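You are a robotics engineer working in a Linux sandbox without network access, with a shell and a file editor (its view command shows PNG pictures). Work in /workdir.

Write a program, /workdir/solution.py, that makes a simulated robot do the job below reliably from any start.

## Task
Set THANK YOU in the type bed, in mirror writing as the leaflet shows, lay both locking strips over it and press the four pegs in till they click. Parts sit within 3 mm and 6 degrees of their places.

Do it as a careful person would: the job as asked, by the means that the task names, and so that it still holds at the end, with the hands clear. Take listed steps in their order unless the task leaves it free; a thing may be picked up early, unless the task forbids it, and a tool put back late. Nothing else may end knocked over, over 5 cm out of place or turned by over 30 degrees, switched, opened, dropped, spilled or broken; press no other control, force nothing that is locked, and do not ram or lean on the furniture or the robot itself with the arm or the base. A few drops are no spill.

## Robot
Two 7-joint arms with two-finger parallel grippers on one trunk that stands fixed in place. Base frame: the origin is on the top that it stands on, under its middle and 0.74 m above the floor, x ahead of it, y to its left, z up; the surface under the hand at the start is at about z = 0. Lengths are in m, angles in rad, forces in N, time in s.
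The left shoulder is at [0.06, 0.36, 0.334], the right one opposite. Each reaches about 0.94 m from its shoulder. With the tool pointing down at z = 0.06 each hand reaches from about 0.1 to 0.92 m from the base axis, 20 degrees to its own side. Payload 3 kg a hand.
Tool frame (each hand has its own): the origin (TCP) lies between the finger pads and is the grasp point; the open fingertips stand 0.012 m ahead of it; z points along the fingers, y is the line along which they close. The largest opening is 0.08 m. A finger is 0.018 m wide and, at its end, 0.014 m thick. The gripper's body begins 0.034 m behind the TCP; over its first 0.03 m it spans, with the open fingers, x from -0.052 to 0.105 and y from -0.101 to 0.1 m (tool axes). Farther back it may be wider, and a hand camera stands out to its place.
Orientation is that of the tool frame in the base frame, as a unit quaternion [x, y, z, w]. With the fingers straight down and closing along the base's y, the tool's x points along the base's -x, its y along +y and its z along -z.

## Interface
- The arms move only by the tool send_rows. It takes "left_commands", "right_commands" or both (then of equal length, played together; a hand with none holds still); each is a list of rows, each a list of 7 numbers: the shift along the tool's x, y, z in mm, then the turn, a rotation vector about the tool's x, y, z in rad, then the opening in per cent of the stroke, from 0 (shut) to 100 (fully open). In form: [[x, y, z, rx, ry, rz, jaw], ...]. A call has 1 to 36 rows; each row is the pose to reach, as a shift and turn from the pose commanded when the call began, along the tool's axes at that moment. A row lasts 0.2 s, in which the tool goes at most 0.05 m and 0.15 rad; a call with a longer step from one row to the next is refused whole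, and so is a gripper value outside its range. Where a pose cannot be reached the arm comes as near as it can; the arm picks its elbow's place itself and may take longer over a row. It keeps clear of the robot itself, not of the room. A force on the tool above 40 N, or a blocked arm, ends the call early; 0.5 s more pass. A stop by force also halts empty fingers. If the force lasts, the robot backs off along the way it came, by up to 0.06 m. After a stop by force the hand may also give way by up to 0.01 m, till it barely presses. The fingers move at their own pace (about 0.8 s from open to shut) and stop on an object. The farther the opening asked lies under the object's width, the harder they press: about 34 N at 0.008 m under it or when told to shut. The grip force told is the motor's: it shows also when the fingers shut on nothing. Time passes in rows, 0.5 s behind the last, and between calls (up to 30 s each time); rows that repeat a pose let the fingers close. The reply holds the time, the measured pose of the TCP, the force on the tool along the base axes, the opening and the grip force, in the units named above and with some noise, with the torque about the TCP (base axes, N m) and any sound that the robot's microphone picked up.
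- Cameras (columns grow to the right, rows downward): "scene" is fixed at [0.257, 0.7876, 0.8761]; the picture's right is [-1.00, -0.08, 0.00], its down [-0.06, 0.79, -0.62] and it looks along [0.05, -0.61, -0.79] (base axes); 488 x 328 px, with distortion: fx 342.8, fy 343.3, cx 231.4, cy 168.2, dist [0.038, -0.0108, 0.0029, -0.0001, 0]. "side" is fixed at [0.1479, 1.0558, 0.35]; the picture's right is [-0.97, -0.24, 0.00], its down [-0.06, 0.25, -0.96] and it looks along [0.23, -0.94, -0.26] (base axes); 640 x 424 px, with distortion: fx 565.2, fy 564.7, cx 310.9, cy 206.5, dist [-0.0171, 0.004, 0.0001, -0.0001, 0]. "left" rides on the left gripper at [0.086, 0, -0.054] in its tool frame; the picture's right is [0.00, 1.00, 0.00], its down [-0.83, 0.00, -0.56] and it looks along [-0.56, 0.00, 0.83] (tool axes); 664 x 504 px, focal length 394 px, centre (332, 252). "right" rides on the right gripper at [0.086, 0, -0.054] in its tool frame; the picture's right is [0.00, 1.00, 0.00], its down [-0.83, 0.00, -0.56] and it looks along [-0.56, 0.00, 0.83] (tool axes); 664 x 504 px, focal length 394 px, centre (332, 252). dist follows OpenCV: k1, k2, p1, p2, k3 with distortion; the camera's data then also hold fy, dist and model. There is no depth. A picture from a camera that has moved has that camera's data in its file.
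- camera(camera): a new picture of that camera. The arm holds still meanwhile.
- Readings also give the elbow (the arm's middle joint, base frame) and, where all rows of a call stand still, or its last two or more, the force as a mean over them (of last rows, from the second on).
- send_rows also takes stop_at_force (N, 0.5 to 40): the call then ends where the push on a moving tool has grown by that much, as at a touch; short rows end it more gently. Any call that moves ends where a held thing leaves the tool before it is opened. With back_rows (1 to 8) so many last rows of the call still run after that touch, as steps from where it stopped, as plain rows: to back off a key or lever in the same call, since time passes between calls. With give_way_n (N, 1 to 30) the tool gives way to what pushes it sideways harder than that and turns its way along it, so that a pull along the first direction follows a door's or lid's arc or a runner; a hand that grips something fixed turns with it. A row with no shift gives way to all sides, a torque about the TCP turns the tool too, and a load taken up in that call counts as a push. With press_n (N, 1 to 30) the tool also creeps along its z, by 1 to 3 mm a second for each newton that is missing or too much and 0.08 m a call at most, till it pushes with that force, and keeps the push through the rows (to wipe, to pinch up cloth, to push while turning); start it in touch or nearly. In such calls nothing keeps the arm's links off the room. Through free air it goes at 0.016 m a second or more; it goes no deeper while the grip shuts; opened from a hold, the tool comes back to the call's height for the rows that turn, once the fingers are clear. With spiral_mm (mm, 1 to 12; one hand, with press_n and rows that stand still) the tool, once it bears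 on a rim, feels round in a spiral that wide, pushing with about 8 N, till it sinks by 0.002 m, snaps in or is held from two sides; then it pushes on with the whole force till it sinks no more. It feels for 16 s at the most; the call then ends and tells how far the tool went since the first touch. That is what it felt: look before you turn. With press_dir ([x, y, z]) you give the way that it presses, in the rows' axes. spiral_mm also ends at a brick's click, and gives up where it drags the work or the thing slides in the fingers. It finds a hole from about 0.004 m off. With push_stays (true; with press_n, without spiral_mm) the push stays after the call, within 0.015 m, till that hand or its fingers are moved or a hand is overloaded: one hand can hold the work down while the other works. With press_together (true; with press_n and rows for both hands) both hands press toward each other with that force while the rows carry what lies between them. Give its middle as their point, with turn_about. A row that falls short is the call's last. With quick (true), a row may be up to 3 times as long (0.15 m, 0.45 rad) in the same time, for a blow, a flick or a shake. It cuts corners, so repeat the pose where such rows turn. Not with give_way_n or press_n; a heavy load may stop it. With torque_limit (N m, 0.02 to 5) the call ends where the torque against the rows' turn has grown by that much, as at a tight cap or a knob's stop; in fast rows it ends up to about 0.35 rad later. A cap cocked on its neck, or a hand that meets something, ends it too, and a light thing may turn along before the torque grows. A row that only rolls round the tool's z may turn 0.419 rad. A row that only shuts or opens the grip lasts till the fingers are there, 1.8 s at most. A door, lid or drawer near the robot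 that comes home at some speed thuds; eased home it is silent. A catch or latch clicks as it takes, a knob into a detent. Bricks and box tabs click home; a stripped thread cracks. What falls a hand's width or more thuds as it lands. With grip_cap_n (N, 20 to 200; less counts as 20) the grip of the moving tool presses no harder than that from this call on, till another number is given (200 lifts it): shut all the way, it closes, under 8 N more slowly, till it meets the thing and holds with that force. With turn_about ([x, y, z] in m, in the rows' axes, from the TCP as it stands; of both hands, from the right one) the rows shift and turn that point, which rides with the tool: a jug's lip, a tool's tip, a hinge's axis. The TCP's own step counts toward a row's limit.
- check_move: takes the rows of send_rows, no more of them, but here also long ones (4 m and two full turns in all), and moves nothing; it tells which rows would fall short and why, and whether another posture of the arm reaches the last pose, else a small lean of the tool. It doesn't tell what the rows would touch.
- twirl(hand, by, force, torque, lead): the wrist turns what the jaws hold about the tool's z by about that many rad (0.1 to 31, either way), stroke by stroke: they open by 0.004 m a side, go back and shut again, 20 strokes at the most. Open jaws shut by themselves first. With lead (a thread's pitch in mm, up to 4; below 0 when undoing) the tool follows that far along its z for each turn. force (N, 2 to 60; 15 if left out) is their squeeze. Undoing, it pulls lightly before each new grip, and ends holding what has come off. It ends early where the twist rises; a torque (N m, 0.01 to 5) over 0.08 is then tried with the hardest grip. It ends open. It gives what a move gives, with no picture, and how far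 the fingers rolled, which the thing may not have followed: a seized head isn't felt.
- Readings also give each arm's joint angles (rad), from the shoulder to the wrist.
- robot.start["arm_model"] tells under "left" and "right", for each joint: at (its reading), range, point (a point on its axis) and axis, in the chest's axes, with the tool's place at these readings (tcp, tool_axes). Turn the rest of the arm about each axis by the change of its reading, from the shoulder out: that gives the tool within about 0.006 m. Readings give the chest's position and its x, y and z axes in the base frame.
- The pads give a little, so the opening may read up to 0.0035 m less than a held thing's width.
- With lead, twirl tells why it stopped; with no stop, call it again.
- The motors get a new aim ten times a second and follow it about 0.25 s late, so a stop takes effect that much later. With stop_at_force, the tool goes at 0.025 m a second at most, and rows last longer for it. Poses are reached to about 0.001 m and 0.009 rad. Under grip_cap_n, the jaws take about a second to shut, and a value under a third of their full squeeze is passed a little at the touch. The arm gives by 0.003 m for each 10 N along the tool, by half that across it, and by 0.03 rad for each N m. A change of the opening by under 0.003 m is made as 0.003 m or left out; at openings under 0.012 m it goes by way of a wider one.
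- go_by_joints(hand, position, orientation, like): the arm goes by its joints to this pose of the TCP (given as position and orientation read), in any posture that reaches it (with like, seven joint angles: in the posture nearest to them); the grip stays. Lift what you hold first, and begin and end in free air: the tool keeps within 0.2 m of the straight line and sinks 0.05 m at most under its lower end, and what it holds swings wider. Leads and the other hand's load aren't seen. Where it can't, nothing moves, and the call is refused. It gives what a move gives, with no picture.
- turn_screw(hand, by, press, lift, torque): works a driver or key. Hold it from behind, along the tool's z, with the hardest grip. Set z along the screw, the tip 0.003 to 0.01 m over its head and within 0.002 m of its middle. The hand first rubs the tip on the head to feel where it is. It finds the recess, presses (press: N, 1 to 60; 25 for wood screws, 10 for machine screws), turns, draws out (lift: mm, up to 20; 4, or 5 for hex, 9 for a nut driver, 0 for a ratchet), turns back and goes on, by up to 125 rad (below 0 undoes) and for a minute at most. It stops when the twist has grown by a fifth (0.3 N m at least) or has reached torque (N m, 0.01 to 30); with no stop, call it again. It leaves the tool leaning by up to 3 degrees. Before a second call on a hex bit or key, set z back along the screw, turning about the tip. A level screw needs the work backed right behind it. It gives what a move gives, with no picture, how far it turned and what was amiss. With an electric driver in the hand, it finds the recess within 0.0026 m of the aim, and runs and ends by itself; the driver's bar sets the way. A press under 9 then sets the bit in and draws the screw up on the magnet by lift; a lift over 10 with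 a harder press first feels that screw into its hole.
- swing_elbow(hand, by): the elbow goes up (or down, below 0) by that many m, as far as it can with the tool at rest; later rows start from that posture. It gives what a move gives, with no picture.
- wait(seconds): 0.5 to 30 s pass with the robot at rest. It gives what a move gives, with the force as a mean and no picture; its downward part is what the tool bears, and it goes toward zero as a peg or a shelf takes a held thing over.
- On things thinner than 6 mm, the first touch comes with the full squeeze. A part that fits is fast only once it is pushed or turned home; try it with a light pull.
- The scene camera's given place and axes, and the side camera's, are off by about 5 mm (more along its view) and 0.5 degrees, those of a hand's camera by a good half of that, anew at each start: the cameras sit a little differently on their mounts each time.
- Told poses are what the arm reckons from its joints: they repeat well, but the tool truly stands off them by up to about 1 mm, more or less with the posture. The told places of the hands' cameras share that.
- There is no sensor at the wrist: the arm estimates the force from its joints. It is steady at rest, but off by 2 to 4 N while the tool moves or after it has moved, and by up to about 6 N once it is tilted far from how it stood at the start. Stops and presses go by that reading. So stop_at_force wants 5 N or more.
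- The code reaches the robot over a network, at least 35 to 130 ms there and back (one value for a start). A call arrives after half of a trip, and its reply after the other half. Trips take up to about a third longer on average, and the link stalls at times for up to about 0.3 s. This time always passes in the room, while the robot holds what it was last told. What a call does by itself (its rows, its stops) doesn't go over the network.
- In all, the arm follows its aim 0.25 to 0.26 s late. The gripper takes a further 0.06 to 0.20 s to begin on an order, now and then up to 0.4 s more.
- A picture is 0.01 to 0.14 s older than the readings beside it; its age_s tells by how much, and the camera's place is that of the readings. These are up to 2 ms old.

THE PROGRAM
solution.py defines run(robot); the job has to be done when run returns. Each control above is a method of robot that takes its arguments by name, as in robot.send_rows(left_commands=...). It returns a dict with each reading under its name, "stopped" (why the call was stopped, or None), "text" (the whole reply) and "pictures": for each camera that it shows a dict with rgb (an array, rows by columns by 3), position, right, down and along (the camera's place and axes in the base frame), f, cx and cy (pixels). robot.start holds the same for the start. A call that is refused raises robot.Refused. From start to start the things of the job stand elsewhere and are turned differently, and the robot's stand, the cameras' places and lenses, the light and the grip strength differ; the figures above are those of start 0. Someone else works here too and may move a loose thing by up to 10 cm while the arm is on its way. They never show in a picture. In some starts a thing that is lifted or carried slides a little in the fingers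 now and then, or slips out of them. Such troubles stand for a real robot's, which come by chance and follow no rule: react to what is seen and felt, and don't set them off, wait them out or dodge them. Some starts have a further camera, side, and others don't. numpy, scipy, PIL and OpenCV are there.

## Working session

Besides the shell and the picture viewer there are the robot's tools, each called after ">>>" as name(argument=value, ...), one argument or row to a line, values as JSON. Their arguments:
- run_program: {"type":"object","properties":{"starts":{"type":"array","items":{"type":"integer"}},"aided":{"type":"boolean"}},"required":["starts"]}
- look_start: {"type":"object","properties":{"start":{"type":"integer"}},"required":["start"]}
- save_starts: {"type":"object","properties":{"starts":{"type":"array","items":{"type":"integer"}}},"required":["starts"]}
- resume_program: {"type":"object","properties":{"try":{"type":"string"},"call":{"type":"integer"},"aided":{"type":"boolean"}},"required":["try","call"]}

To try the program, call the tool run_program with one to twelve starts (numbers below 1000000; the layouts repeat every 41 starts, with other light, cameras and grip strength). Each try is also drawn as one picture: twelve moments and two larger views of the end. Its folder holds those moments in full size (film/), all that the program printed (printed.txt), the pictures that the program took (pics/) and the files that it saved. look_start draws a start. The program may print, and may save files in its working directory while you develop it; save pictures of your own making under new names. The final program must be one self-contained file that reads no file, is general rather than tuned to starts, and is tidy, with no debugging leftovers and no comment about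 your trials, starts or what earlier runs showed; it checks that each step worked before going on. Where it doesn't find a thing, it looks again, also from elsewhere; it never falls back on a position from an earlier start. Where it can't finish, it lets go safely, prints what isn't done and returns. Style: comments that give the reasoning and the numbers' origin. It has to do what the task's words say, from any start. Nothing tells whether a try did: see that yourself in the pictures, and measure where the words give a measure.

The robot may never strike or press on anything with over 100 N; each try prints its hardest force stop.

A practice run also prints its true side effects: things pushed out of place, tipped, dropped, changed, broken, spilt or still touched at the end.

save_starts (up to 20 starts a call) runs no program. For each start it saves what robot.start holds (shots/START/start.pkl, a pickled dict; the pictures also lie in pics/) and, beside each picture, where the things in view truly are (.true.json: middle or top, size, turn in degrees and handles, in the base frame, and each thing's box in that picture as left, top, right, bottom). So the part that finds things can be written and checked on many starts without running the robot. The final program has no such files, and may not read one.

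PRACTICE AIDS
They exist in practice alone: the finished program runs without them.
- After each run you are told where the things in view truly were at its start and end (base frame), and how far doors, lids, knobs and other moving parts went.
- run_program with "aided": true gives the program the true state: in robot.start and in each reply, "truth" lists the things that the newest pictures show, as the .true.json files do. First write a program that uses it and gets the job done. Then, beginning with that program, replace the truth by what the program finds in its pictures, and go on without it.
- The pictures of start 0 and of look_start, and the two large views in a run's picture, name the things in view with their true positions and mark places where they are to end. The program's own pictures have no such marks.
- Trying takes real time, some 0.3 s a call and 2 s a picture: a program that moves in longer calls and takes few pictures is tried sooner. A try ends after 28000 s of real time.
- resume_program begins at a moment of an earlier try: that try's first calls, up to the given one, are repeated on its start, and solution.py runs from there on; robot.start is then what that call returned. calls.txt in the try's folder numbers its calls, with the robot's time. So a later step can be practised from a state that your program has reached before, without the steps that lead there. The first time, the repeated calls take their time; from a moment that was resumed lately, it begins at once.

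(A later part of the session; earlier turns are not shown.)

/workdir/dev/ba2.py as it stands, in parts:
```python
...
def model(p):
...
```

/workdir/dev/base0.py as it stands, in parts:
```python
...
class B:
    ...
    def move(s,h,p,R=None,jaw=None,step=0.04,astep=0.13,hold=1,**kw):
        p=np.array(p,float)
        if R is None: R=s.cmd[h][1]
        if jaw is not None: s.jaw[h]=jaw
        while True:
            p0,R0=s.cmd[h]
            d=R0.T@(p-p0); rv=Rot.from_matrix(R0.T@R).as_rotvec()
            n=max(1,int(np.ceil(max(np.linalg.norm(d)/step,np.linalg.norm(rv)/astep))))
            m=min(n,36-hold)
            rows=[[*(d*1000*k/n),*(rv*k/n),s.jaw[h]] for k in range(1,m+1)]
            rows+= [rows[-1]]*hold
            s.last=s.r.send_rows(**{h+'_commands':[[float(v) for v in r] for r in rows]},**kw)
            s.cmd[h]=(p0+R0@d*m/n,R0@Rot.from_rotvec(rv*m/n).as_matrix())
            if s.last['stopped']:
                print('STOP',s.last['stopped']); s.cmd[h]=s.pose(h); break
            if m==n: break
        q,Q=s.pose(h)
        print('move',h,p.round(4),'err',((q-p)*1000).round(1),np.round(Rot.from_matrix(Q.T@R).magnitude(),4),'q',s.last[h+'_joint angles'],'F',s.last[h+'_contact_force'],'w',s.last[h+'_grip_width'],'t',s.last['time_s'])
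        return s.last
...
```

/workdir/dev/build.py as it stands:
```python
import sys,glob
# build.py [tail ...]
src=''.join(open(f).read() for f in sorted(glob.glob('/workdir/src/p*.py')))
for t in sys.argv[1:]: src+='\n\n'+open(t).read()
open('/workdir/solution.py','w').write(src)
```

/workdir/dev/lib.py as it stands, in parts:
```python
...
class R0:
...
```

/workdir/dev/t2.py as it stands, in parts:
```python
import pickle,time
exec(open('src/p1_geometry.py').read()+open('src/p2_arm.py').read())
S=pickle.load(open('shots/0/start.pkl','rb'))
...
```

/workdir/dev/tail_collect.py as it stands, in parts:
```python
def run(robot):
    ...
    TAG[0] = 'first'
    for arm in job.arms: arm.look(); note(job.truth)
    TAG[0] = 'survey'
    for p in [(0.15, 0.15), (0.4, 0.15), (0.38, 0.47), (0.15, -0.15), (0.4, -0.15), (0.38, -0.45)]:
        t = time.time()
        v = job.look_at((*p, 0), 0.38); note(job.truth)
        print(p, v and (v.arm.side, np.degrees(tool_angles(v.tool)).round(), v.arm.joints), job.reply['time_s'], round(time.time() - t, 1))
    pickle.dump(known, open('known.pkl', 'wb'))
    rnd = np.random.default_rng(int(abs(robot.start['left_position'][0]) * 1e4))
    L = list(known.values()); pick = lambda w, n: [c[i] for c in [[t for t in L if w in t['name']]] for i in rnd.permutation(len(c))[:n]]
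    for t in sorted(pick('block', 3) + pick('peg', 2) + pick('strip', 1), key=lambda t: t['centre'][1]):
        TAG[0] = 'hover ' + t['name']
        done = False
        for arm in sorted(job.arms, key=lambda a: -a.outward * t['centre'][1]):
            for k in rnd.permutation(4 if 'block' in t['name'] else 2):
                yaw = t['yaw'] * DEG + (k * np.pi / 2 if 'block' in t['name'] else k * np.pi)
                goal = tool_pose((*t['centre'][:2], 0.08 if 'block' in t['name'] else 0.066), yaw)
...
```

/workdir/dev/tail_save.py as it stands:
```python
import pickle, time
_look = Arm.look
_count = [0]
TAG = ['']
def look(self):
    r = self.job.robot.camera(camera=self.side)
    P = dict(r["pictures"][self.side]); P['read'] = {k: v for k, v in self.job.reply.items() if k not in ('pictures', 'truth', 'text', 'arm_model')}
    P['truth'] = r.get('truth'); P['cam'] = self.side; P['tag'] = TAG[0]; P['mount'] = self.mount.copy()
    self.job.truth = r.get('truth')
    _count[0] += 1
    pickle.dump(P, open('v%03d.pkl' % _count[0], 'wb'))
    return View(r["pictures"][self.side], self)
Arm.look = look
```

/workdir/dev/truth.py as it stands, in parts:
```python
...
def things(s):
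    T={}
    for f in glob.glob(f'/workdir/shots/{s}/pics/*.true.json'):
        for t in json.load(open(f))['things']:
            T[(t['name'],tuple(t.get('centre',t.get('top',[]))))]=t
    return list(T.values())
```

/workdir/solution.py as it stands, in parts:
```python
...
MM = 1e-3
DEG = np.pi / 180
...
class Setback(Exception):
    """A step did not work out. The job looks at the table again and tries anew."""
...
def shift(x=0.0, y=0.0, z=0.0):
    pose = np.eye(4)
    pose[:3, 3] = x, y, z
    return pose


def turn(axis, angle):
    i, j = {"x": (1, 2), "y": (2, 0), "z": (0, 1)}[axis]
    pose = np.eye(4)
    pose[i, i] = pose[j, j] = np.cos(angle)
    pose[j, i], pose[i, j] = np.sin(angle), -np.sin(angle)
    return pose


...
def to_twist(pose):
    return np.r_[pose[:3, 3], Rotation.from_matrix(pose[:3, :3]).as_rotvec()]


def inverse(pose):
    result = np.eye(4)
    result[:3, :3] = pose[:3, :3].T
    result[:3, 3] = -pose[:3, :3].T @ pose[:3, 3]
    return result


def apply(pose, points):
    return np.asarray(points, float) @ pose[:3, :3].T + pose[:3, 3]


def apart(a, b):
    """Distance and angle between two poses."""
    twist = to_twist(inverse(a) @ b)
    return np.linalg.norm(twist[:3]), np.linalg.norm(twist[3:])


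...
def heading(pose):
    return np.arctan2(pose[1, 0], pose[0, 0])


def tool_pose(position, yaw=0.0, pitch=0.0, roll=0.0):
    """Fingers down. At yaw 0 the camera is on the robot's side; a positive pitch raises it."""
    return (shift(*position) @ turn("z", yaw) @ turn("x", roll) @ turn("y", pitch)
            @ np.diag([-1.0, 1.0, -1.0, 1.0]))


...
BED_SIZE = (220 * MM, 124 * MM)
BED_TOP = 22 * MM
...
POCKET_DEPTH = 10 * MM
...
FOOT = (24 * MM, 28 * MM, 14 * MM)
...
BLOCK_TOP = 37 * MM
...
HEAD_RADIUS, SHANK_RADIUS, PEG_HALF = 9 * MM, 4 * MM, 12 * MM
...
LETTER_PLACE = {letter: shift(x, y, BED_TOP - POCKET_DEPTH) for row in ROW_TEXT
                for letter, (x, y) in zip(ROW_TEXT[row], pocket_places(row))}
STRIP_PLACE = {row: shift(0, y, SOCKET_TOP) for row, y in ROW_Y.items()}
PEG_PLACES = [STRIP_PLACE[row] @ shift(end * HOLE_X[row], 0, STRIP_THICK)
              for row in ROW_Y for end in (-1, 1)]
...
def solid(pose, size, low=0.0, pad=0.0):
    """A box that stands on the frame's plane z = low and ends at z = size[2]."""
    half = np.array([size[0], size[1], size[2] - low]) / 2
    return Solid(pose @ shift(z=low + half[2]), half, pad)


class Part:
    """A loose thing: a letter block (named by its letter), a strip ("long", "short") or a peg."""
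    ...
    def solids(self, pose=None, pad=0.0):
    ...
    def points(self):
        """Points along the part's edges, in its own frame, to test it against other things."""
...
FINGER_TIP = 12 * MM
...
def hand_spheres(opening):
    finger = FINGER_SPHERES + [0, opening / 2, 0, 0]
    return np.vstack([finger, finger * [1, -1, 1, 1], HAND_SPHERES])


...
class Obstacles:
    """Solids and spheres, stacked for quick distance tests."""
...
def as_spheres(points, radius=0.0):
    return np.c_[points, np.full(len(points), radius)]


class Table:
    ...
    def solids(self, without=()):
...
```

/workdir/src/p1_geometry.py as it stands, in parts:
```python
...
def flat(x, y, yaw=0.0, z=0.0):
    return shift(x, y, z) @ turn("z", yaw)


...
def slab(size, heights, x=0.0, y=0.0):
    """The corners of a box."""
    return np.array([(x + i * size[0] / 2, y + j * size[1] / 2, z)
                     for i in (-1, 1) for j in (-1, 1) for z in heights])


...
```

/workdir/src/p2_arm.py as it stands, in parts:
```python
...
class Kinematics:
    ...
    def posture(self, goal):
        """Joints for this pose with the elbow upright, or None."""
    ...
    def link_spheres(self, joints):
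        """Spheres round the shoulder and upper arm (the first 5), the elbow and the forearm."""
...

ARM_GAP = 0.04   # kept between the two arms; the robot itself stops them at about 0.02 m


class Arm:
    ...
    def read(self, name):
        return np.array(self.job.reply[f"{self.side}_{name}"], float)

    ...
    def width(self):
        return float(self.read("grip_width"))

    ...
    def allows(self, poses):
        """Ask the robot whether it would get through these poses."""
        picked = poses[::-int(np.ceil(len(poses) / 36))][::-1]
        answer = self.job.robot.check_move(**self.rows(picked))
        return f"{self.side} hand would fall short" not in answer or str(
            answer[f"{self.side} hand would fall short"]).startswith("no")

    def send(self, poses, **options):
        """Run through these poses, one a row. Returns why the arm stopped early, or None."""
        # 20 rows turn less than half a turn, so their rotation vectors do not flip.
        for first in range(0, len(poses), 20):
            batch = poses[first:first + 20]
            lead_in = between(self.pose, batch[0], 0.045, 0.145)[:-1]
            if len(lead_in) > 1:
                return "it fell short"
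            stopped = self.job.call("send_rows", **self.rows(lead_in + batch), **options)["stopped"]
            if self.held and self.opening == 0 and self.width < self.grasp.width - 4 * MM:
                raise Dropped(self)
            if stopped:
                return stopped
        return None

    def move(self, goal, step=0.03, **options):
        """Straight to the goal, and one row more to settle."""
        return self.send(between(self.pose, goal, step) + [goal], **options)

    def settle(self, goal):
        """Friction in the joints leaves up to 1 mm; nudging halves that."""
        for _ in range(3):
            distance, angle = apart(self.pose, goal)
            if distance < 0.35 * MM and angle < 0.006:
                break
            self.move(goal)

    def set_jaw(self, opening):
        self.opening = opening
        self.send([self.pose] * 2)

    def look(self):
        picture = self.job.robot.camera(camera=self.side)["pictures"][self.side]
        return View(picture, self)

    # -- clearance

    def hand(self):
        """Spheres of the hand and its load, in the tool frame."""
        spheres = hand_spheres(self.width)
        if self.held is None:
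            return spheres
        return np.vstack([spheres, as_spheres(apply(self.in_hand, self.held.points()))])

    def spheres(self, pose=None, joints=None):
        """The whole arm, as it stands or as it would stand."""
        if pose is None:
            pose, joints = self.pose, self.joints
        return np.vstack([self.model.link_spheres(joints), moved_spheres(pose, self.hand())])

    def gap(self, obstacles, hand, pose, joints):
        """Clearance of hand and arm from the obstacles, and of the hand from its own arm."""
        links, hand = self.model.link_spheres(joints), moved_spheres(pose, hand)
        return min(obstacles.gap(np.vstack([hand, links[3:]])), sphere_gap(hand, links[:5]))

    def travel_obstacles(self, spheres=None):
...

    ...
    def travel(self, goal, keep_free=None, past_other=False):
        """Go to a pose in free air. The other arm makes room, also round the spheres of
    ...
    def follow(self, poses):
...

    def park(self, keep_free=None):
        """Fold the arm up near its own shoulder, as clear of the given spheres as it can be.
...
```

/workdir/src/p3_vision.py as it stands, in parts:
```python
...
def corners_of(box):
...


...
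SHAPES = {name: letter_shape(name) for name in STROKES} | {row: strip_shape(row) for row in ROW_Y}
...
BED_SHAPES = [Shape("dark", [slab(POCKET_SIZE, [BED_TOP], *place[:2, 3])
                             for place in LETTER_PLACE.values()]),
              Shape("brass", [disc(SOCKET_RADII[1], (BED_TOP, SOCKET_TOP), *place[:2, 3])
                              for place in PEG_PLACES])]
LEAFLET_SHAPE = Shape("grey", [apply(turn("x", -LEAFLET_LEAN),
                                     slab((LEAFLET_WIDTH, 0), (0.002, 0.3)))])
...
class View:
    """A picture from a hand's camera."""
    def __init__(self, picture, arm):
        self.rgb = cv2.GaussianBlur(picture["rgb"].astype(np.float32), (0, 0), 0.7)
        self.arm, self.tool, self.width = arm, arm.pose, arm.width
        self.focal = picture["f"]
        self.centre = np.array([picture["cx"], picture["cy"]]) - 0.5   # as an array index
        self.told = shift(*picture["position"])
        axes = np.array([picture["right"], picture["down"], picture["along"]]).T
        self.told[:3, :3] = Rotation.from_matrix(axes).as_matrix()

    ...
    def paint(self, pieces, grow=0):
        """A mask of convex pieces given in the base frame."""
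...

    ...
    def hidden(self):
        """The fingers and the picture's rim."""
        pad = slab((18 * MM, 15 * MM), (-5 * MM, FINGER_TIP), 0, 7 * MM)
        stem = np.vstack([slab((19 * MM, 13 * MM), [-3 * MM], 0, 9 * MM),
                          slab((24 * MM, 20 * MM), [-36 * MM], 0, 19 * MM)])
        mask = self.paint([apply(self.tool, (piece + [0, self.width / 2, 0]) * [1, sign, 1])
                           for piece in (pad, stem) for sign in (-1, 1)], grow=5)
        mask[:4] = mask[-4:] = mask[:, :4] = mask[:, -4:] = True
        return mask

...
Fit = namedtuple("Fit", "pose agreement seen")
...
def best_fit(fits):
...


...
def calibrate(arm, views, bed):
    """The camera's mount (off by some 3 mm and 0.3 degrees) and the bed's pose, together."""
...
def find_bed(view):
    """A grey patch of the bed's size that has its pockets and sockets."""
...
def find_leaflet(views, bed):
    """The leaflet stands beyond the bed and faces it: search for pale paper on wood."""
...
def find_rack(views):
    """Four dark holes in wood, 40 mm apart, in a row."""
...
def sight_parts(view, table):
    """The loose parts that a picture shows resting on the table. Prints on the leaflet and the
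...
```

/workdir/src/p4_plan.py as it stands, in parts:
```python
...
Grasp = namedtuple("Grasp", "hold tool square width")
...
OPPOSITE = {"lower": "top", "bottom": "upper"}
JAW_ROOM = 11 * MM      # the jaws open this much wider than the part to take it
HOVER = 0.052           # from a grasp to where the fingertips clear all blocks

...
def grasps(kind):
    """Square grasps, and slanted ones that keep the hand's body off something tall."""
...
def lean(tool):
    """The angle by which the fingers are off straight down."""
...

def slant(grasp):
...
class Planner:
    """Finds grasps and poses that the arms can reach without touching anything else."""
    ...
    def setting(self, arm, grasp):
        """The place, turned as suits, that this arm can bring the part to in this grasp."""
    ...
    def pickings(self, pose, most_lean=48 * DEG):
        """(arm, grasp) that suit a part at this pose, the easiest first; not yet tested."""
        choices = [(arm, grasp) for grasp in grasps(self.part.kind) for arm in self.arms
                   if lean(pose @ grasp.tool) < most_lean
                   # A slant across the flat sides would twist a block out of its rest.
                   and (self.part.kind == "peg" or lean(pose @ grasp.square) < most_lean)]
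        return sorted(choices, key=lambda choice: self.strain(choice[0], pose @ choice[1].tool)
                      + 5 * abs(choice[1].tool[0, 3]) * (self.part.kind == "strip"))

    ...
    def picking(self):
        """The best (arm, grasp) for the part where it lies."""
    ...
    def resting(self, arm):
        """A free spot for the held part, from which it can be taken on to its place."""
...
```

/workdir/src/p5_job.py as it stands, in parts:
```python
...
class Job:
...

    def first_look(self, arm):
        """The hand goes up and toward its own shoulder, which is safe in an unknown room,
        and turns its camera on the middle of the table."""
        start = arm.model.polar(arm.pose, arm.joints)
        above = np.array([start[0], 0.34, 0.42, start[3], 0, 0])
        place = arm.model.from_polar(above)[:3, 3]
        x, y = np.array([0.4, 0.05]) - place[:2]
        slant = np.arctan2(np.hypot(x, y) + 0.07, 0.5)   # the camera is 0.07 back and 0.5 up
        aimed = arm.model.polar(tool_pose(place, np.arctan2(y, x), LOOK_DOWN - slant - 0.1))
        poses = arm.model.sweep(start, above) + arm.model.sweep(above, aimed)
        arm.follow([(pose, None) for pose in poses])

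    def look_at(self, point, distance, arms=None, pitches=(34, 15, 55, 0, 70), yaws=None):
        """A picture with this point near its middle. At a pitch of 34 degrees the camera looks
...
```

```bash
cd /workdir && python - <<'E'
s=open('src/p4_plan.py').read()
old=s[s.index('        choices = [(arm, grasp) for grasp in grasps(self.part.kind)'):s.index('        return sorted(choices, key=lambda choice: self.strain')]
s=s.replace(old,'''        choices = [(arm, grasp) for grasp in grasps(self.part.kind) for arm in self.arms
                   if max(lean(pose @ grasp.tool), lean(pose @ grasp.square)) < most_lean]
''')
s+='''
    def meeting(self, giver):
        """The giver's pose and the taker's grasp for a handover. The hands form a V, back to
        back, which leaves their cameras on the outside."""
        taker, hold = giver.other, OPPOSITE[giver.grasp.hold]
        facing = turn("y", np.pi / 2) @ turn("z", np.pi)
        grasp = min((each for each in grasps(self.part.kind) if each.hold == hold),
                    key=lambda each: apart(giver.in_hand @ each.tool, facing)[1] + slant(each))
        bed = Obstacles([solid(self.table.bed, (*BED_SIZE, 1.0))])
        places = [(x, y, z, yaw) for z in (0.11, 0.17, 0.24) for yaw in (0, -20, 20, -40)
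                  for x in (0.42, 0.38, 0.34, 0.46, 0.3, 0.26) for y in (0, -0.07, 0.07, 0.14)]
        # A part that falls here should not fall into the bed.
        places.sort(key=lambda place: bed.gap(as_spheres([place[:3]])) < 0.03)
        hand, obstacles = hand_spheres(0.04), giver.travel_obstacles()
        for *place, yaw in places:
            giving = tool_pose(place, (yaw - 90 * giver.outward) * DEG, -45 * DEG)
            taking = giving @ giver.in_hand @ grasp.tool
            stands = [(arm, tool @ shift(z=-back)) for back in (0, 0.07)
                      for arm, tool in ((giver, giving), (taker, taking))]
            if all((joints := arm.model.posture(pose)) is not None
                   and arm.gap(obstacles, hand, pose, joints) > 15 * MM for arm, pose in stands):
                return giving, grasp
        raise Setback("there is no room for the hands to meet")
'''
open('src/p4_plan.py','w').write(s)

s=open('src/p5_job.py').read()
s=s.replace("arm.follow([(pose, None) for pose in poses])","arm.follow(poses)")
s=s.replace('''    def first_look(self, arm):''','''    # -- looking

    def first_look(self, arm):''')
s=s.replace('''        arm.follow(poses)
''','''        arm.follow(poses)
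        return arm.look()
''')
s+='''
    def find_work_place(self):
        """Find the bed and the leaflet, and calibrate both cameras on the bed."""
        table, views = self.table, [self.first_look(arm) for arm in self.arms]
        bed = best_fit(find_bed(view) for view in views)
        if bed.agreement < 0.6:
            raise Setback("the type bed is not in sight")
        table.bed = bed.pose
        table.leaflet = find_leaflet(views, table.bed).pose
        middle, along = table.bed[:3, 3] + [0, 0, BED_TOP], heading(table.bed)
        for arm in self.arms:
            # From above, and from both ends of the rows as the hand will work there.
            close = [self.look_at(middle, 0.3, [arm])]
            close += [self.look_at(middle, 0.19, [arm], (0, 15), [yaw, yaw + 0.4, yaw - 0.4])
                      for yaw in (along, along + np.pi)]
            close = [view for view in close if view]
            bed = calibrate(arm, close + [view for view in views if view.arm is arm], table.bed)
            if bed.agreement < 0.7:
                raise Setback(f"the {arm.side} camera could not be calibrated")
            arm.bed = table.bed = bed.pose
            views += close
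        return views

    def note(self, view):
        """Bring the list of parts up to date from a picture."""
        parts = self.table.parts
        sightings = sight_parts(view, self.table)
        for name, pose, _, distance in sightings:
            def away(part):
                return np.linalg.norm(part.pose[:2, 3] - pose[:2, 3])

            if name == "peg":
                # A block's shaded side can look like brass.
                if any(part.kind == "block" and away(part) < 0.028 for part in parts):
                    continue
                known = [part for part in parts if part.name == name and away(part) < 0.017]
            else:
                known = [part for part in parts if part.name == name]
            if not known:
                parts.append(Part(name, pose, distance))
            for part in known[:1]:
                fixed = part.placed or any(arm.held is part for arm in self.arms)
                if not fixed and (distance < part.seen_from + 0.02 or away(part) > 8 * MM):
                    part.pose, part.seen_from = pose, distance
        return view

    def survey(self, views=()):
        """Look over all of the table that the parts can be on."""
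        views = list(views)
        for point in ((0.38, -0.45), (0.15, -0.15), (0.4, -0.15), (0.4, 0.15), (0.15, 0.15),
                      (0.38, 0.47)):
            views.append(self.look_at((*point, 0), 0.38))
        views = [view for view in views if view]
        self.table.leaflet = fit(views, [LEAFLET_SHAPE], self.table.leaflet, reach=8 * MM).pose
        self.table.rack = find_rack(views[::-1])
        for view in views:
            self.note(view)

    # -- taking and giving

    def pick(self, part, place):
        """Take the part up; returns the arm that holds it."""
        looked = None
        for _ in range(5):
            arm, grasp = Planner(self, part, place).picking()
            distance, angle = apart(arm.pose, part.pose @ grasp.tool @ shift(z=-HOVER))
            if arm is looked and distance < 8 * MM and angle < 0.25:
                break
            arm.opening = grasp.width + JAW_ROOM
            arm.travel(part.pose @ grasp.tool @ shift(z=-HOVER))
            self.measure(arm.look(), part)
            looked = arm
        else:
            raise Setback(f"{part.name} does not keep still")
        tool = part.pose @ grasp.tool
        above = tool @ shift(z=-HOVER)
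        if not arm.allows([above, tool]):
            part.bad_grasps.append((arm, tool))
            raise Setback(f"the robot would not reach {part.name} that way")
        arm.opening = grasp.width + JAW_ROOM
        arm.move(above)
        stopped = arm.move(tool @ shift(z=-MM), stop_at_force=10)
        if not stopped:
            arm.settle(tool)
        if stopped or not arm.grip(part, grasp, inverse(arm.pose) @ part.pose):
            arm.move(above)
            part.bad_grasps.append((arm, tool))
            raise Setback(f"the {arm.side} hand missed {part.name}")
        part.bad_grasps = []
        arm.move(arm.pose @ shift(z=-HOVER), step=0.02)
        return arm

    def measure(self, view, part):
        """Find a part again from close by."""
        expected = part.pose
        self.note(view)
        if part.pose is expected:
            found = fit([view], [SHAPES[part.name]], expected, reach=4 * MM)
            if found.agreement < 0.55:
                self.table.parts.remove(part)
                raise Setback(f"{part.name} is no longer where it was")
            part.pose, part.seen_from = found.pose, view.distance(expected[:3, 3])

    def hand_over(self, giver, place):
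        """The other hand takes the part's free end, which turns it by a right angle."""
        taker, part = giver.other, giver.held
        giving, grasp = Planner(self, part, place).meeting(giver)
        giver.travel(giving)
        pose, views = giver.pose @ giver.in_hand, []
        taker.opening = grasp.width + JAW_ROOM + 4 * MM
        taker.travel(pose @ grasp.tool @ shift(z=-0.065), past_other=True)
        for back in (0.03, 0.0):
            views.append(taker.look())
            found = fit(views, [SHAPES[part.name]], pose, (0.003,) * 3 + (0.05, 0.05, 0.001), 4 * MM,
                        axes=pose, covering=giver.fingers())
            if found.agreement > 0.5:
                pose = found.pose
            stopped = taker.move(pose @ grasp.tool @ shift(z=-back), stop_at_force=10)
        if stopped or not taker.grip(part, grasp, inverse(taker.pose) @ pose):
            taker.move(taker.pose @ shift(z=-0.065))
            raise Setback(f"the {taker.side} hand missed {part.name} in the other")
        giver.release()
        giver.move(giver.pose @ shift(z=-0.07))
        return taker

    def put_down(self, arm, place):
        """Lay the held part on the table, where it can be taken anew."""
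        part = arm.held
        rest = Planner(self, part, place).resting(arm)
        tool = rest @ inverse(arm.in_hand)
        arm.travel(shift(z=HOVER) @ tool)
        self.measure_held(arm, self.note(arm.look()))
        tool = rest @ inverse(arm.in_hand)
        arm.move(shift(z=6 * MM) @ tool, stop_at_force=8)
        arm.move(shift(z=-0.5 * MM) @ tool, step=1.5 * MM, stop_at_force=6)
        part.pose, part.seen_from = rest, np.inf
        arm.release()
        arm.move(arm.pose @ shift(z=-HOVER))

    # -- setting

    def measure_held(self, arm, view):
        """The pads fix a part across the jaws; it can still slide and swivel between them."""
        part = arm.held
        spread = (4 * MM, 0.5 * MM, 3 * MM, 0.01, 0.12, 0.01)
        fits = [fit([view], [SHAPES[part.name]], view.tool @ shift(z=slid) @ arm.in_hand, spread,
                    3 * MM, axes=view.tool) for slid in (0, 5 * MM)]
        found = best_fit(fits)
        if found.agreement > 0.5:
            arm.in_hand = inverse(view.tool) @ found.pose
        return found.agreement > 0.5

    def measure_bed(self, arm, view):
        """The bed as this picture has it: the arm's own error cancels out against it."""
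        covering = [corners_of(box) for part in self.table.parts
                    if part.placed or part is arm.held
                    for box in part.solids(view.tool @ arm.in_hand if part is arm.held else None)]
        found = fit([view], BED_SHAPES, arm.bed, (MM, MM, 0, 0, 0, 0.003), 2.5 * MM,
                    covering=covering)
        return found.pose if found.agreement > 0.6 and found.seen > 60 else arm.bed

    def set_part(self, arm, place):
        """Lower the held part into its place and let go."""
        part, bed = arm.held, arm.bed
        # How far above its place a part first meets something: the pocket's rim, the tops of
        # the letters, the strip's top.
        depth = {"block": POCKET_DEPTH, "strip": BLOCK_TOP - FOOT[2], "peg": PEG_HALF}[part.kind]
        high = BED_TOP - POCKET_DEPTH + BLOCK_TOP + 0.014 - apply(place, part.points())[:, 2].min()

        def tool(lift):
            return bed @ shift(z=lift) @ place @ inverse(arm.in_hand)

        arm.travel(tool(high))
        self.measure_held(arm, arm.look())
        for _ in range(3):
            arm.move(tool(depth + 3.5 * MM), stop_at_force=8)
            view = arm.look()
            self.measure_held(arm, view)
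            bed = self.measure_bed(arm, view)
            arm.settle(tool(depth + 3 * MM))
            down = [float(v) for v in -arm.pose[2, :3]]
            if part.kind == "strip":
                arm.move(tool(-0.5 * MM), step=1.5 * MM, stop_at_force=7)
            if (arm.pose[2, 3] - tool(0)[2, 3]) > 3 * MM:
                arm.send([arm.pose] * 5, press_n=10 if part.kind != "peg" else 28, spiral_mm=4,
                         press_dir=down)
            if (arm.pose[2, 3] - tool(0)[2, 3]) < 4 * MM:
                break
        else:
            arm.move(tool(high))
            raise Setback(f"{part.name} does not go in")
        part.pose, part.placed = self.table.bed @ place, True
        arm.release(7 * MM)
        arm.move(shift(z=0.04) @ arm.pose, step=0.02)
        arm.look()

    def bring(self, name, place):
        """Take one part from wherever it lies to its place."""
        for _ in range(8):
            loose = [part for part in self.table.parts if part.name == name and not part.placed]
            if not loose:
                raise Setback(f"{name} is not in sight")
            part = min(loose, key=lambda part: part.seen_from)
            arm = self.pick(part, place)
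            if arm.grasp.hold in OPPOSITE:
                arm = self.hand_over(arm, place)
            turned = Planner(self, part, place).setting(arm, arm.grasp)
            if turned is not None:
                return self.set_part(arm, turned)
            self.put_down(arm, place)

    def do(self):
        self.survey(self.find_work_place())
        steps = [(letter, LETTER_PLACE[letter]) for letter in "THANKYOU"]
        steps += list(STRIP_PLACE.items()) + [("peg", place) for place in PEG_PLACES]
        for name, place in steps:
            self.bring(name, place)
        for arm in self.arms:
            arm.park()


def run(robot):
    try:
        Job(robot).do()
    except Setback as setback:
        print(f"Not done: {setback}")
'''
open('src/p5_job.py','w').write(s)

s=open('src/p2_arm.py').read()
s=s.replace('''    def look(self):
''','''    def grip(self, part, grasp, in_hand):
        """Shut the jaws; returns whether they stopped at the part's width."""
        opening = self.opening
        self.set_jaw(0.0)
        # The pads give, so the opening reads up to 3.5 mm under the part's width.
        if not -3.5 * MM < self.width - grasp.width < 2 * MM:
            self.set_jaw(opening)
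            return False
        # The pads have turned the part square to them and pushed it to the middle.
        x, _, z, _, swivel, _ = to_twist(in_hand @ grasp.tool)
        self.in_hand = shift(x, 0, z) @ turn("y", swivel) @ inverse(grasp.tool)
        self.held, self.grasp = part, grasp
        return True

    def release(self, room=JAW_ROOM):
        self.held = None
        self.set_jaw(self.grasp.width + room)

    def look(self):
''')
s=s.replace('''    # -- clearance

''','''    # -- clearance

    def fingers(self):
        """The fingers as convex pieces in the base frame."""
        pad = slab((18 * MM, 15 * MM), (-5 * MM, FINGER_TIP), 0, 7 * MM)
        stem = np.vstack([slab((19 * MM, 13 * MM), [-3 * MM], 0, 9 * MM),
                          slab((24 * MM, 20 * MM), [-36 * MM], 0, 19 * MM)])
        return [apply(self.pose, (piece + [0, self.width / 2, 0]) * [1, sign, 1])
                for piece in (pad, stem) for sign in (-1, 1)]

''')
s=s.replace('''ARM_GAP = 0.04   # kept between the two arms; the robot itself stops them at about 0.02 m
''','''ARM_GAP = 0.04       # kept between the two arms; the robot itself stops them at about 0.02 m
JAW_ROOM = 11 * MM   # the jaws open this much wider than a part to take it or leave it
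''')
open('src/p2_arm.py','w').write(s)
s=open('src/p4_plan.py').read()
s=s.replace('JAW_ROOM = 11 * MM      # the jaws open this much wider than the part to take it\n','')
open('src/p4_plan.py','w').write(s)
s=open('src/p3_vision.py').read()
old=s[s.index('        pad = slab((18 * MM'):s.index('        mask[:4] = mask[-4:]')]
s=s.replace(old,'        mask = self.paint(self.fingers, grow=5)\n')
s=s.replace('self.arm, self.tool, self.width = arm, arm.pose, arm.width','self.arm, self.tool, self.fingers = arm, arm.pose, arm.fingers()')
open('src/p3_vision.py','w').write(s)
E
cat > dev/tail_log.py <<'E'
import functools, traceback
np.set_printoptions(precision=1, suppress=True, linewidth=200)
_log = open('log.txt', 'w', buffering=1); _depth = [0]; _calls = [0]; _J = [None]
def _fmt(a):
    if isinstance(a, np.ndarray) and a.shape == (4, 4):
        return f"<{a[:3, 3] * 1000} {np.degrees(Rotation.from_matrix(a[:3, :3]).as_euler('ZXY'))}>"
    if isinstance(a, Part): return f"{a.name}{_fmt(a.pose)}"
    if isinstance(a, Arm): return a.side
    if isinstance(a, View): return f"view{a.number}"
    if isinstance(a, Fit): return f"Fit({_fmt(a.pose)} {a.agreement:.2f} {a.seen})"
    if isinstance(a, Grasp): return f"Grasp({a.hold} w{a.width * 1000:.0f} {_fmt(a.tool)})"
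    if isinstance(a, (list, tuple)): return '(' + ', '.join(_fmt(x) for x in a[:5]) + ')'
    if isinstance(a, np.ndarray) and a.size > 6: return 'array'
    if isinstance(a, float): return f"{a:.4g}"
    if isinstance(a, (Job, Planner)): return ''
    return str(a)
def L(*a): print('  ' * _depth[0] + ' '.join(map(_fmt, a)), file=_log)
def _trace(cls, name):
    f = getattr(cls, name)
    @functools.wraps(f)
    def g(*a, **k):
        L(f'#{_calls[0]}', name, *a); _depth[0] += 1; TAG[0] = name; t = time.time()
        try:
            r = f(*a, **k)
            if r is not None: L('->', r, f'{time.time() - t:.1f}s' if cls is Planner else '')
            return r
        except BaseException as e:
            L('!!', type(e).__name__, e); raise
        finally: _depth[0] -= 1
    setattr(cls, name, g)
for _n in [n for n in vars(Job) if not n.startswith('_') and n not in ('call', 'note', 'look_at', 'do', 'first_look')]: _trace(Job, _n)
for _n in ('picking', 'resting', 'meeting'): _trace(Planner, _n)
for _n in ('park', 'grip'): _trace(Arm, _n)
_fit = fit
def fit(views, shapes, pose, *a, **k):
    r = _fit(views, shapes, pose, *a, **k)
    if sys._getframe(1).f_code.co_name in vars(Job):
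        L('fit', views, shapes[0].colour, 'moved', (r.pose[:3, 3] - pose[:3, 3]) * 1000, np.degrees(to_twist(inverse(pose) @ r.pose)[3:]), f'{r.agreement:.2f}', r.seen)
    return r
_mh = Job.measure_held
def _measure_held(self, arm, view):
    r = _mh(self, arm, view); L('   in hand off grasp', to_twist(arm.in_hand @ arm.grasp.tool) * [1e3, 1e3, 1e3, 57.3, 57.3, 57.3]); return r
Job.measure_held = _measure_held
class _Spy:
    def __init__(s, r): s._r = r
    def __getattr__(s, n):
        v = getattr(s._r, n)
        if n in ('start', 'Refused'): return v
        def g(**k):
            _calls[0] += 1
            r = v(**k)
            side = 'left' if 'left_commands' in k or k.get('hand') == 'left' else 'right'
            opts = {a: b for a, b in k.items() if a in ('press_n', 'spiral_mm', 'stop_at_force')}
            odd = {a: b for a, b in r.items() if any(w in a for w in ('sound', 'heard', 'first touch', 'microphone'))}
            if n == 'check_move':
                if not getattr(s, '_seen', 0) or 'row' in r['text']: L(f'#{_calls[0]} check', r['text'][:200]); s._seen = 1
            elif n != 'camera' and (opts or r['stopped'] or odd or n != 'send_rows'):
                L(f'#{_calls[0]} t{r["time_s"]}', n, side, opts, np.array(r[side + '_position']) * 1000, 'F', np.array(r[side + '_contact_force']), f"w{r[side + '_grip_width'] * 1000:.1f}", (r['stopped'] or '').replace('; the commanded pose is now the measured one', ''), odd or '')
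            return r
        return g
_run = run
def run(robot):
    try: _run(_Spy(robot))
    except Exception: traceback.print_exc(file=_log); traceback.print_exc(limit=-2)
    L('END calls', _calls[0])
E
python - <<'E'
s=open('/workdir/dev/tail_save.py').read()
s=s.replace("import pickle, time","import pickle, time, sys")
s=s.replace("""    return View(r["pictures"][self.side], self)""","""    v = View(r["pictures"][self.side], self); v.number = _count[0]
    return v""")
s=s.replace("    self.job.truth = r.get('truth')\n","    P['held'] = self.held and (self.held.name, self.in_hand); P['bed'] = self.bed\n    self.job.truth = r.get('truth')\n")
open('/workdir/dev/tail_save.py','w').write(s)
E
python dev/build.py dev/tail_save.py dev/tail_log.py && python -c "import ast;ast.parse(open('/workdir/solution.py').read())"; df -h /workdir | tail -1
```

```text
/dev/vda        252G  2.0G   80G   3% /
```

>>> run_program(
  starts=[0],
)

```text
start 0: the program ran to its end; ended at 10 s after 5 calls; force stops 0; side effects: none; picture: runs/012_start0/film.png
truly, at the start (base frame, m): letter t block middle [0.382, 0.247, 0.019], turned -94.0 degrees; letter h block middle [0.29, -0.015, 0.019], turned 174.0 degrees; letter a block middle [0.429, 0.376, 0.019], turned 89.0 degrees; letter n block middle [0.449, -0.023, 0.019], turned 23.0 degrees; letter k block middle [0.141, 0.199, 0.019], turned -81.0 degrees; long locking strip middle [0.33, 0.424, 0.004], turned 95.0 degrees; letter y block middle [0.264, -0.176, 0.019], turned -162.0 degrees; letter o block middle [0.187, 0.322, 0.019], turned -32.0 degrees; letter u block middle [0.08, 0.042, 0.019], turned 19.0 degrees; short locking strip middle [0.417, 0.127, 0.004], turned -38.0 degrees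; locking peg middle [0.452, 0.255, 0.009], turned 30.0 degrees; locking peg middle [0.341, 0.222, 0.009], turned 92.0 degrees; locking peg middle [0.077, -0.214, 0.009], turned 158.0 degrees; locking peg middle [0.515, -0.07, 0.009], turned -60.0 degrees; leaflet middle [0.605, 0.252, 0.133], turned -91.0 degrees; carton of blank cards middle [0.64, -0.47, 0.035], turned -83.0 degrees
truly, at the end (base frame, m): letter t block middle [0.382, 0.247, 0.019], turned -94.0 degrees; letter h block middle [0.29, -0.015, 0.019], turned 174.0 degrees; letter a block middle [0.429, 0.376, 0.019], turned 89.0 degrees; letter n block middle [0.449, -0.023, 0.019], turned 23.0 degrees; letter k block middle [0.141, 0.199, 0.019], turned -81.0 degrees; long locking strip middle [0.33, 0.424, 0.004], turned 95.0 degrees; letter y block middle [0.264, -0.176, 0.019], turned -162.0 degrees; letter o block middle [0.187, 0.322, 0.019], turned -32.0 degrees; letter u block middle [0.08, 0.042, 0.019], turned 19.0 degrees; short locking strip middle [0.417, 0.127, 0.004], turned -38.0 degrees; locking peg middle [0.452, 0.255, 0.009], turned 30.0 degrees; locking peg middle [0.341, 0.222, 0.009], turned 92.0 degrees; locking peg middle [0.077, -0.214, 0.009], turned 158.0 degrees; locking peg middle [0.515, -0.07, 0.009], turned -60.0 degrees; leaflet middle [0.605, 0.252, 0.133], turned -91.0 degrees
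Not done: no hand can get at T
```

```bash
cd /workdir && cat runs/012_start0/log.txt | head -20; python - <<'E'
exec(open('dev/lib.py').read())
job=Job(R0(0)); a=job.arms[0]; ob=Obstacles(job.table.stand)
for g in (a.pose,tool_pose((0.3,0.1,0.04),-1.57)):
    q=a.model.posture(g); print([round(ob.gap(s[None])*1000) for s in a.model.link_spheres(q)])
E
```

```text
#0 find_work_place 
  -> (view1, view2) 
#5 survey  (view1, view2)
  fit (view1, view2) grey moved [ 0.4 -1.4  0. ] [0.  0.  0.1] 0.41 184
#5 bring  T <[60. 29. 12.] [-0.  0.  0.]>
  #5 pick  T<[384.  251.8   0. ] [-94.1   0.    0. ]> <[60. 29. 12.] [-0.  0.  0.]>
    #5 picking 
      !! Setback no hand can get at T
    !! Setback no hand can get at T
  !! Setback no hand can get at T
END calls 5
[-100, -100, -91, -12, 67, 162, 162, 211, 193, 202, 253, 253, 259]
[-100, -100, -91, -12, 67, 162, 162, 88, 103, 151, 111, 111, 119]
```

```bash
cd /workdir && sed -i 's/np.vstack(\[hand, links\[3:\]\])/np.vstack([hand, links[4:]])/' src/p2_arm.py && cat > dev/beds.py <<'E'
exec(open('dev/lib.py').read())
sys.path.insert(0,'dev'); from truth import things
class FA:
    mount=np.eye(4); pose=shift(z=-5); width=0.08
    def fingers(s): return []
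out={}
for s in range(41):
    job=Job(R0(s)); P=job.robot.start['pictures']
    V=[View(P[a.side],a) for a in job.arms]+[View(P['scene'],FA())]
    F=[find_bed(v) for v in V]; b=best_fit(F[:2]) if best_fit(F[:2]).agreement>0.7 else best_fit(F)
    T=things(s); lf=[t for t in T if t['name']=='leaflet']
    if b.pose is None: print(s,'no bed',[f.agreement for f in F]); continue
    leaf=flat(*lf[0]['centre'][:2],lf[0]['yaw']*DEG)@shift(y=-0.0965) if lf else find_leaflet(V,b.pose).pose
    out[s]=(b.pose,leaf,find_rack(V))
    print(s,b.pose[:2,3],round(heading(b.pose)/DEG),round(b.agreement,2),None if out[s][2] is None else (inverse(b.pose)@out[s][2])[:2,3],[(inverse(b.pose)@shift(*t['centre']))[:2,3] for t in T if 'carton' in t['name']],end=' | ')
pickle.dump(out,open('dev/beds.pkl','wb'))
E
python dev/beds.py; python dev/build.py dev/tail_save.py dev/tail_log.py
```

```text
0 no bed [0.0, 0.0, 0.0]
1 no bed [0.0, 0.0, 0.0]
2 no bed [0.0, 0.0, 0.0]
3 no bed [0.0, 0.0, 0.0]
4 no bed [0.0, 0.0, 0.0]
5 [0.312 0.096] -90 0.96 None [array([0.613, 0.383])] | 6 [ 0.31  -0.054] -90 0.94 [0.197 0.128] [] | 7 no bed [0.0, 0.0, 0.0]
8 no bed [0.0, 0.0, 0.0]
9 no bed [0.0, 0.0, 0.0]
10 [0.798 0.167] 79 0.3 None [] | 11 no bed [0.0, 0.0, 0.0]
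12 [0.302 0.102] -90 0.99 None [] | 13 no bed [0.0, 0.0, 0.0]
14 no bed [0.0, 0.0, 0.0]
15 no bed [0.0, 0.0, 0.0]
16 no bed [0.0, 0.0, 0.0]
17 no bed [0.0, 0.0, 0.0]
18 [0.974 0.376] -105 0.18 None [] | 19 [1.004 0.42 ] 93 0.09 None [] | 20 no bed [0.0, 0.0, 0.0]
21 [ 0.87 -0.39] 153 0.06 None [array([0.099, 0.31 ])] | 22 no bed [0.0, 0.0, 0.0]
23 no bed [0.0, 0.0, 0.0]
24 no bed [0.0, 0.0, 0.0]
25 no bed [0.0, 0.0, 0.0]
26 [ 0.312 -0.008] 90 0.63 None [] | 27 [0.838 0.09 ] -101 0.26 None [array([ 0.676, -0.015])] | 28 [0.917 0.056] 165 0.2 None [] | 29 [0.766 0.187] -98 0.27 None [] | 30 [0.313 0.116] -90 0.97 None [] | 31 [0.312 0.001] -90 0.95 [0.244 0.129] [] | 32 [ 0.03  -0.333] -100 0.08 [-0.113  0.397] [] | 33 [-0.047 -0.358] 114 0.15 None [] | 34 [0.799 0.087] 103 0.06 None [array([-0.651,  0.319])] | 35 [0.693 0.173] 84 0.23 None [] | 36 no bed [0.0, 0.0, 0.0]
37 [0.941 0.131] -106 0.26 [ 0.494 -0.376] [] | 38 no bed [0.0, 0.0, 0.0]
39 no bed [0.0, 0.0, 0.0]
40 [0.311 0.097] -90 0.98 None [] | 
```

>>> run_program(
  starts=[0],
)

```text
start 0: the program ran to its end; ended at 300 s after 178 calls; force stops 0; side effects: none; picture: runs/013_start0/film.png
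truly, at the start (base frame, m): letter t block middle [0.382, 0.247, 0.019], turned -94.0 degrees; letter h block middle [0.29, -0.015, 0.019], turned 174.0 degrees; letter a block middle [0.429, 0.376, 0.019], turned 89.0 degrees; letter n block middle [0.449, -0.023, 0.019], turned 23.0 degrees; letter k block middle [0.141, 0.199, 0.019], turned -81.0 degrees; long locking strip middle [0.33, 0.424, 0.004], turned 95.0 degrees; letter y block middle [0.264, -0.176, 0.019], turned -162.0 degrees; letter o block middle [0.187, 0.322, 0.019], turned -32.0 degrees; letter u block middle [0.08, 0.042, 0.019], turned 19.0 degrees; short locking strip middle [0.417, 0.127, 0.004], turned -38.0 degrees; locking peg middle [0.452, 0.255, 0.009], turned 30.0 degrees; locking peg middle [0.341, 0.222, 0.009], turned 92.0 degrees; locking peg middle [0.077, -0.214, 0.009], turned 158.0 degrees; locking peg middle [0.515, -0.07, 0.009], turned -60.0 degrees; leaflet middle [0.605, 0.252, 0.133], turned -91.0 degrees; carton of blank cards middle [0.64, -0.47, 0.035], turned -83.0 degrees
truly, at the end (base frame, m): letter t block middle [0.289, 0.09, 0.031], turned -90.0 degrees; letter h block middle [0.289, 0.12, 0.031], turned 90.0 degrees; letter a block middle [0.289, 0.15, 0.031], turned -90.0 degrees; letter n block middle [0.289, 0.18, 0.031], turned 91.0 degrees; letter k block middle [0.289, 0.21, 0.031], turned -90.0 degrees; long locking strip middle [0.33, 0.424, 0.004], turned 95.0 degrees; letter y block middle [0.261, -0.161, 0.014], turned -2.0 degrees; letter o block middle [0.187, 0.322, 0.019], turned -32.0 degrees; short locking strip middle [0.417, 0.127, 0.004], turned -38.0 degrees; locking peg middle [0.452, 0.255, 0.009], turned 30.0 degrees;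 locking peg middle [0.341, 0.222, 0.009], turned 92.0 degrees; locking peg middle [0.077, -0.214, 0.009], turned 158.0 degrees; locking peg middle [0.515, -0.07, 0.009], turned -60.0 degrees; letter l block middle [0.23, -0.095, 0.019], turned -110.0 degrees; letter e block middle [0.235, 0.46, 0.019], turned -75.0 degrees
Not done: Y slipped out of the right hand
```

```bash
cd /workdir && cut -c1-210 runs/013_start0/log.txt | sed -n '1,48p'; echo ...; cut -c1-210 runs/013_start0/log.txt | tail -22; grep -c . runs/013_start0/log.txt; grep -E "spiral|in hand" runs/013_start0/log.txt | cut -c1-260
```

```text
#0 find_work_place 
  #6 t11.8 go_by_joints left {} [396.5 306.9 420. ] F [-0.6 -1.2  0.1] w80.0  
  #11 t18.5 go_by_joints right {} [ 395.6 -312.6  419.8] F [0.  0.3 2. ] w80.0  
  #11 park left array
    -> True 
  #17 t32.7 go_by_joints right {} [290.2 225.8 226.1] F [-2.8  0.2 -0.3] w80.0  
  #21 t43.5 go_by_joints right {} [263.1 157.4 136.5] F [-3.   0.7 -0.3] w80.0  
  -> (view1, view2, view3, view4, view5) 
#24 survey  (view1, view2, view3, view4, view5)
  #31 park right array
    -> True 
  #38 t82.6 go_by_joints left {} [184.   71.5 283.6] F [ 0.1 -4.2  1.6] w80.0  
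  fit (view1, view2, view3, view4, view5) grey moved [-0.4 -7.4  0. ] [ 0.   0.  -0.2] 0.60 491
#40 bring  T <[60. 29. 12.] [-0.  0.  0.]>
  #40 pick  T<[382.4 245.8   0. ] [-94.8   0.    0. ]> <[60. 29. 12.] [-0.  0.  0.]>
    #40 picking 
      -> (left, Grasp(top w24 <[ 0.  0. 30.] [ -0.   0. 180.]>)) 0.0s
    #42 measure  view14 T<[382.4 245.8   0. ] [-94.8   0.    0. ]>
    #42 picking 
      -> (left, Grasp(top w24 <[ 0.  0. 30.] [ -0.   0. 180.]>)) 0.0s
    #43 check every row is in reach
    #45 t98.0 send_rows left {'stop_at_force': 10} [383.3 248.2  30.9] F [ 0.  -2.6  0.1] w34.6  
    #48 grip left T<[383.2 248.3   0. ] [-94.4   0.    0. ]> Grasp(top w24 <[ 0.  0. 30.] [ -0.   0. 180.]>) <[-0.   0.2 31.1] [  -0.    -0.2 -179.9]>
      -> True 
    -> left 
  #50 set_part  left <[60. 29. 12.] [-0.  0.  0.]>
    #52 measure_held  left view15
      fit (view15) red moved [0.4 2.4 1.6] [-0.3  1.4 -0. ] 1.00 40
      fit (view15) red moved [0. 0. 0.] [-0. -0.  0.] 0.00 39
      -> True 
       in hand off grasp [ 1.7  0.6 -0.5  0.3  1.5  0. ]
    #53 t108.3 send_rows left {'stop_at_force': 8} [290.   89.1  55.2] F [ 0.4 -2.3  0.4] w23.3  
    #54 measure_held  left view16
      fit (view16) red moved [-0.3 -0.9 -0.6] [ 0.2 -0.   0. ] 1.00 41
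      fit (view16) red moved [0. 0. 0.] [-0.  0.  0.] 0.00 35
      -> True 
       in hand off grasp [0.8 0.2 0.1 0.1 1.5 0. ]
    #54 measure_bed  left view16
      fit (view16) dark moved [-0.7 -0.8  0. ] [ 0. -0. -0.] 0.91 341
      -> <[260.  150.4   0. ] [-89.8   0.    0. ]> 
    #56 t112.6 send_rows left {'press_n': 10, 'spiral_mm': 4} [288.5  91.7  42.8] F [-0.1 -1.4  2.2] w23.3 stopped in row 5 (left hand): it sank and bears again, or is held from two sides {'the left tool went s
#59 bring  H <[30. 29. 12.] [-0.  0.  0.]>
  #59 pick  H<[289.1 -13.7   0. ] [-6.6  0.   0. ]> <[30. 29. 12.] [-0.  0.  0.]>
    #59 picking 
      -> (left, Grasp(top w24 <[ 0.  0. 30.] [ -0.   0. 180.]>)) 0.0s
    #61 measure  view18 H<[289.1 -13.7   0. ] [-6.6  0.   0. ]>
    #61 picking 
      -> (left, Grasp(top w24 <[ 0.  0. 30.] [ 180.    0. -180.]>)) 0.0s
...
      fit (view35) red moved [ 0.3 -0.1  0.1] [ 0.1 -0.3  0. ] 0.96 75
      fit (view35) red moved [0.3 0.1 0.8] [-0.2 -0.2 -0. ] 0.18 73
      -> True 
       in hand off grasp [ 0.6  0.4 -0.   0.3 -0.1 -0. ]
    #164 t275.7 send_rows left {'stop_at_force': 8} [ 306.7 -150.8   36.1] F [ 0.2 -1.4  0.4] w19.3  
    #165 t277.4 send_rows left {'stop_at_force': 6} [ 307.  -150.5   29.9] F [ 0.  -1.5  1.6] w19.3  
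  #167 pick  Y<[ 307.3 -150.2    0. ] [179.7   0.    0. ]> <[ 30. -29.  12.] [-0.  0.  0.]>
    #167 picking 
      -> (right, Grasp(top w24 <[ 0.  0. 30.] [ 180.    0. -180.]>)) 0.0s
    #167 park left array
      -> True 
    #171 measure  view36 Y<[ 307.3 -150.2    0. ] [179.7   0.    0. ]>
    #171 picking 
      -> (right, Grasp(top w24 <[ 0.  0. 30.] [ 180.    0. -180.]>)) 0.0s
    #172 check every row is in reach
    #174 t295.4 send_rows right {'stop_at_force': 10} [ 306.  -151.5   30.3] F [-0.7  1.2  2. ] w35.3  
    #176 grip right Y<[ 305.8 -151.9    0. ] [178.9   0.    0. ]> Grasp(top w24 <[ 0.  0. 30.] [ 180.    0. -180.]>) <[-0.   0.2 30.2] [-180.     0.  -179.8]>
      -> True 
    #178 t299.9 send_rows right {} [ 306.1 -151.9   81.2] F [-0.3  1.1  0.6] w0.0 stopped in row 4 (right hand): the held thing left the tool 
    !! Dropped Y slipped out of the right hand
  !! Dropped Y slipped out of the right hand
END calls 178
197
       in hand off grasp [ 1.7  0.6 -0.5  0.3  1.5  0. ]
       in hand off grasp [0.8 0.2 0.1 0.1 1.5 0. ]
    #56 t112.6 send_rows left {'press_n': 10, 'spiral_mm': 4} [288.5  91.7  42.8] F [-0.1 -1.4  2.2] w23.3 stopped in row 5 (left hand): it sank and bears again, or is held from two sides {'the left tool went since the first touch': [-0.0003, 0.0012, -0.0088]}
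       in hand off grasp [ 1.   0.6  0.1  0.4  0.4 -0. ]
       in hand off grasp [ 1.5  0.5 -0.   0.3  0.6 -0. ]
    #76 t139.4 send_rows left {'press_n': 10, 'spiral_mm': 4} [289.2 120.   41.8] F [-1.  -3.   0.2] w23.3 stopped in row 5 (left hand): it sank and bears again, or is held from two sides {'the left tool went since the first touch': [0.0002, 0.0006, -0.0086]}
       in hand off grasp [ 1.9  0.4  0.8  0.2 -0.6  0. ]
       in hand off grasp [1.8 0.8 0.6 0.4 0.4 0.1]
    #99 t176.6 send_rows left {'press_n': 10, 'spiral_mm': 4} [288.5 149.8  42.5] F [ 0.2 -3.   0. ] w23.3 stopped in row 5 (left hand): it sank and bears again, or is held from two sides {'the left tool went since the first touch': [-0.0004, 0.0002, -0.0002]}
       in hand off grasp [-0.3 -0.4 -0.  -0.3  0.2  0. ]
       in hand off grasp [-0.1 -0.1 -0.3 -0.1  0.4  0. ]
    #123 t212.9 send_rows right {'press_n': 10, 'spiral_mm': 4} [288.6 179.6  41.6] F [-1.7  1.   1.3] w23.3 stopped in row 5 (right hand): it sank and bears again, or is held from two sides {'the right tool went since the first touch': [0.0002, -0.0004, -0.00
       in hand off grasp [-0.1  0.  -0.7  0.  -0.  -0. ]
       in hand off grasp [ 0.1 -0.  -0.6 -0.   0.2  0. ]
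    #144 t238.9 send_rows right {'press_n': 10, 'spiral_mm': 4} [288.5 208.6  41.7] F [-1.3 -0.3  3. ] w23.3 stopped in row 5 (right hand): it sank and bears again, or is held from two sides {'the right tool went since the first touch': [0.0001, -0.0021, -0.00
       in hand off grasp [ 0.6  0.4 -0.   0.3 -0.1 -0. ]
```

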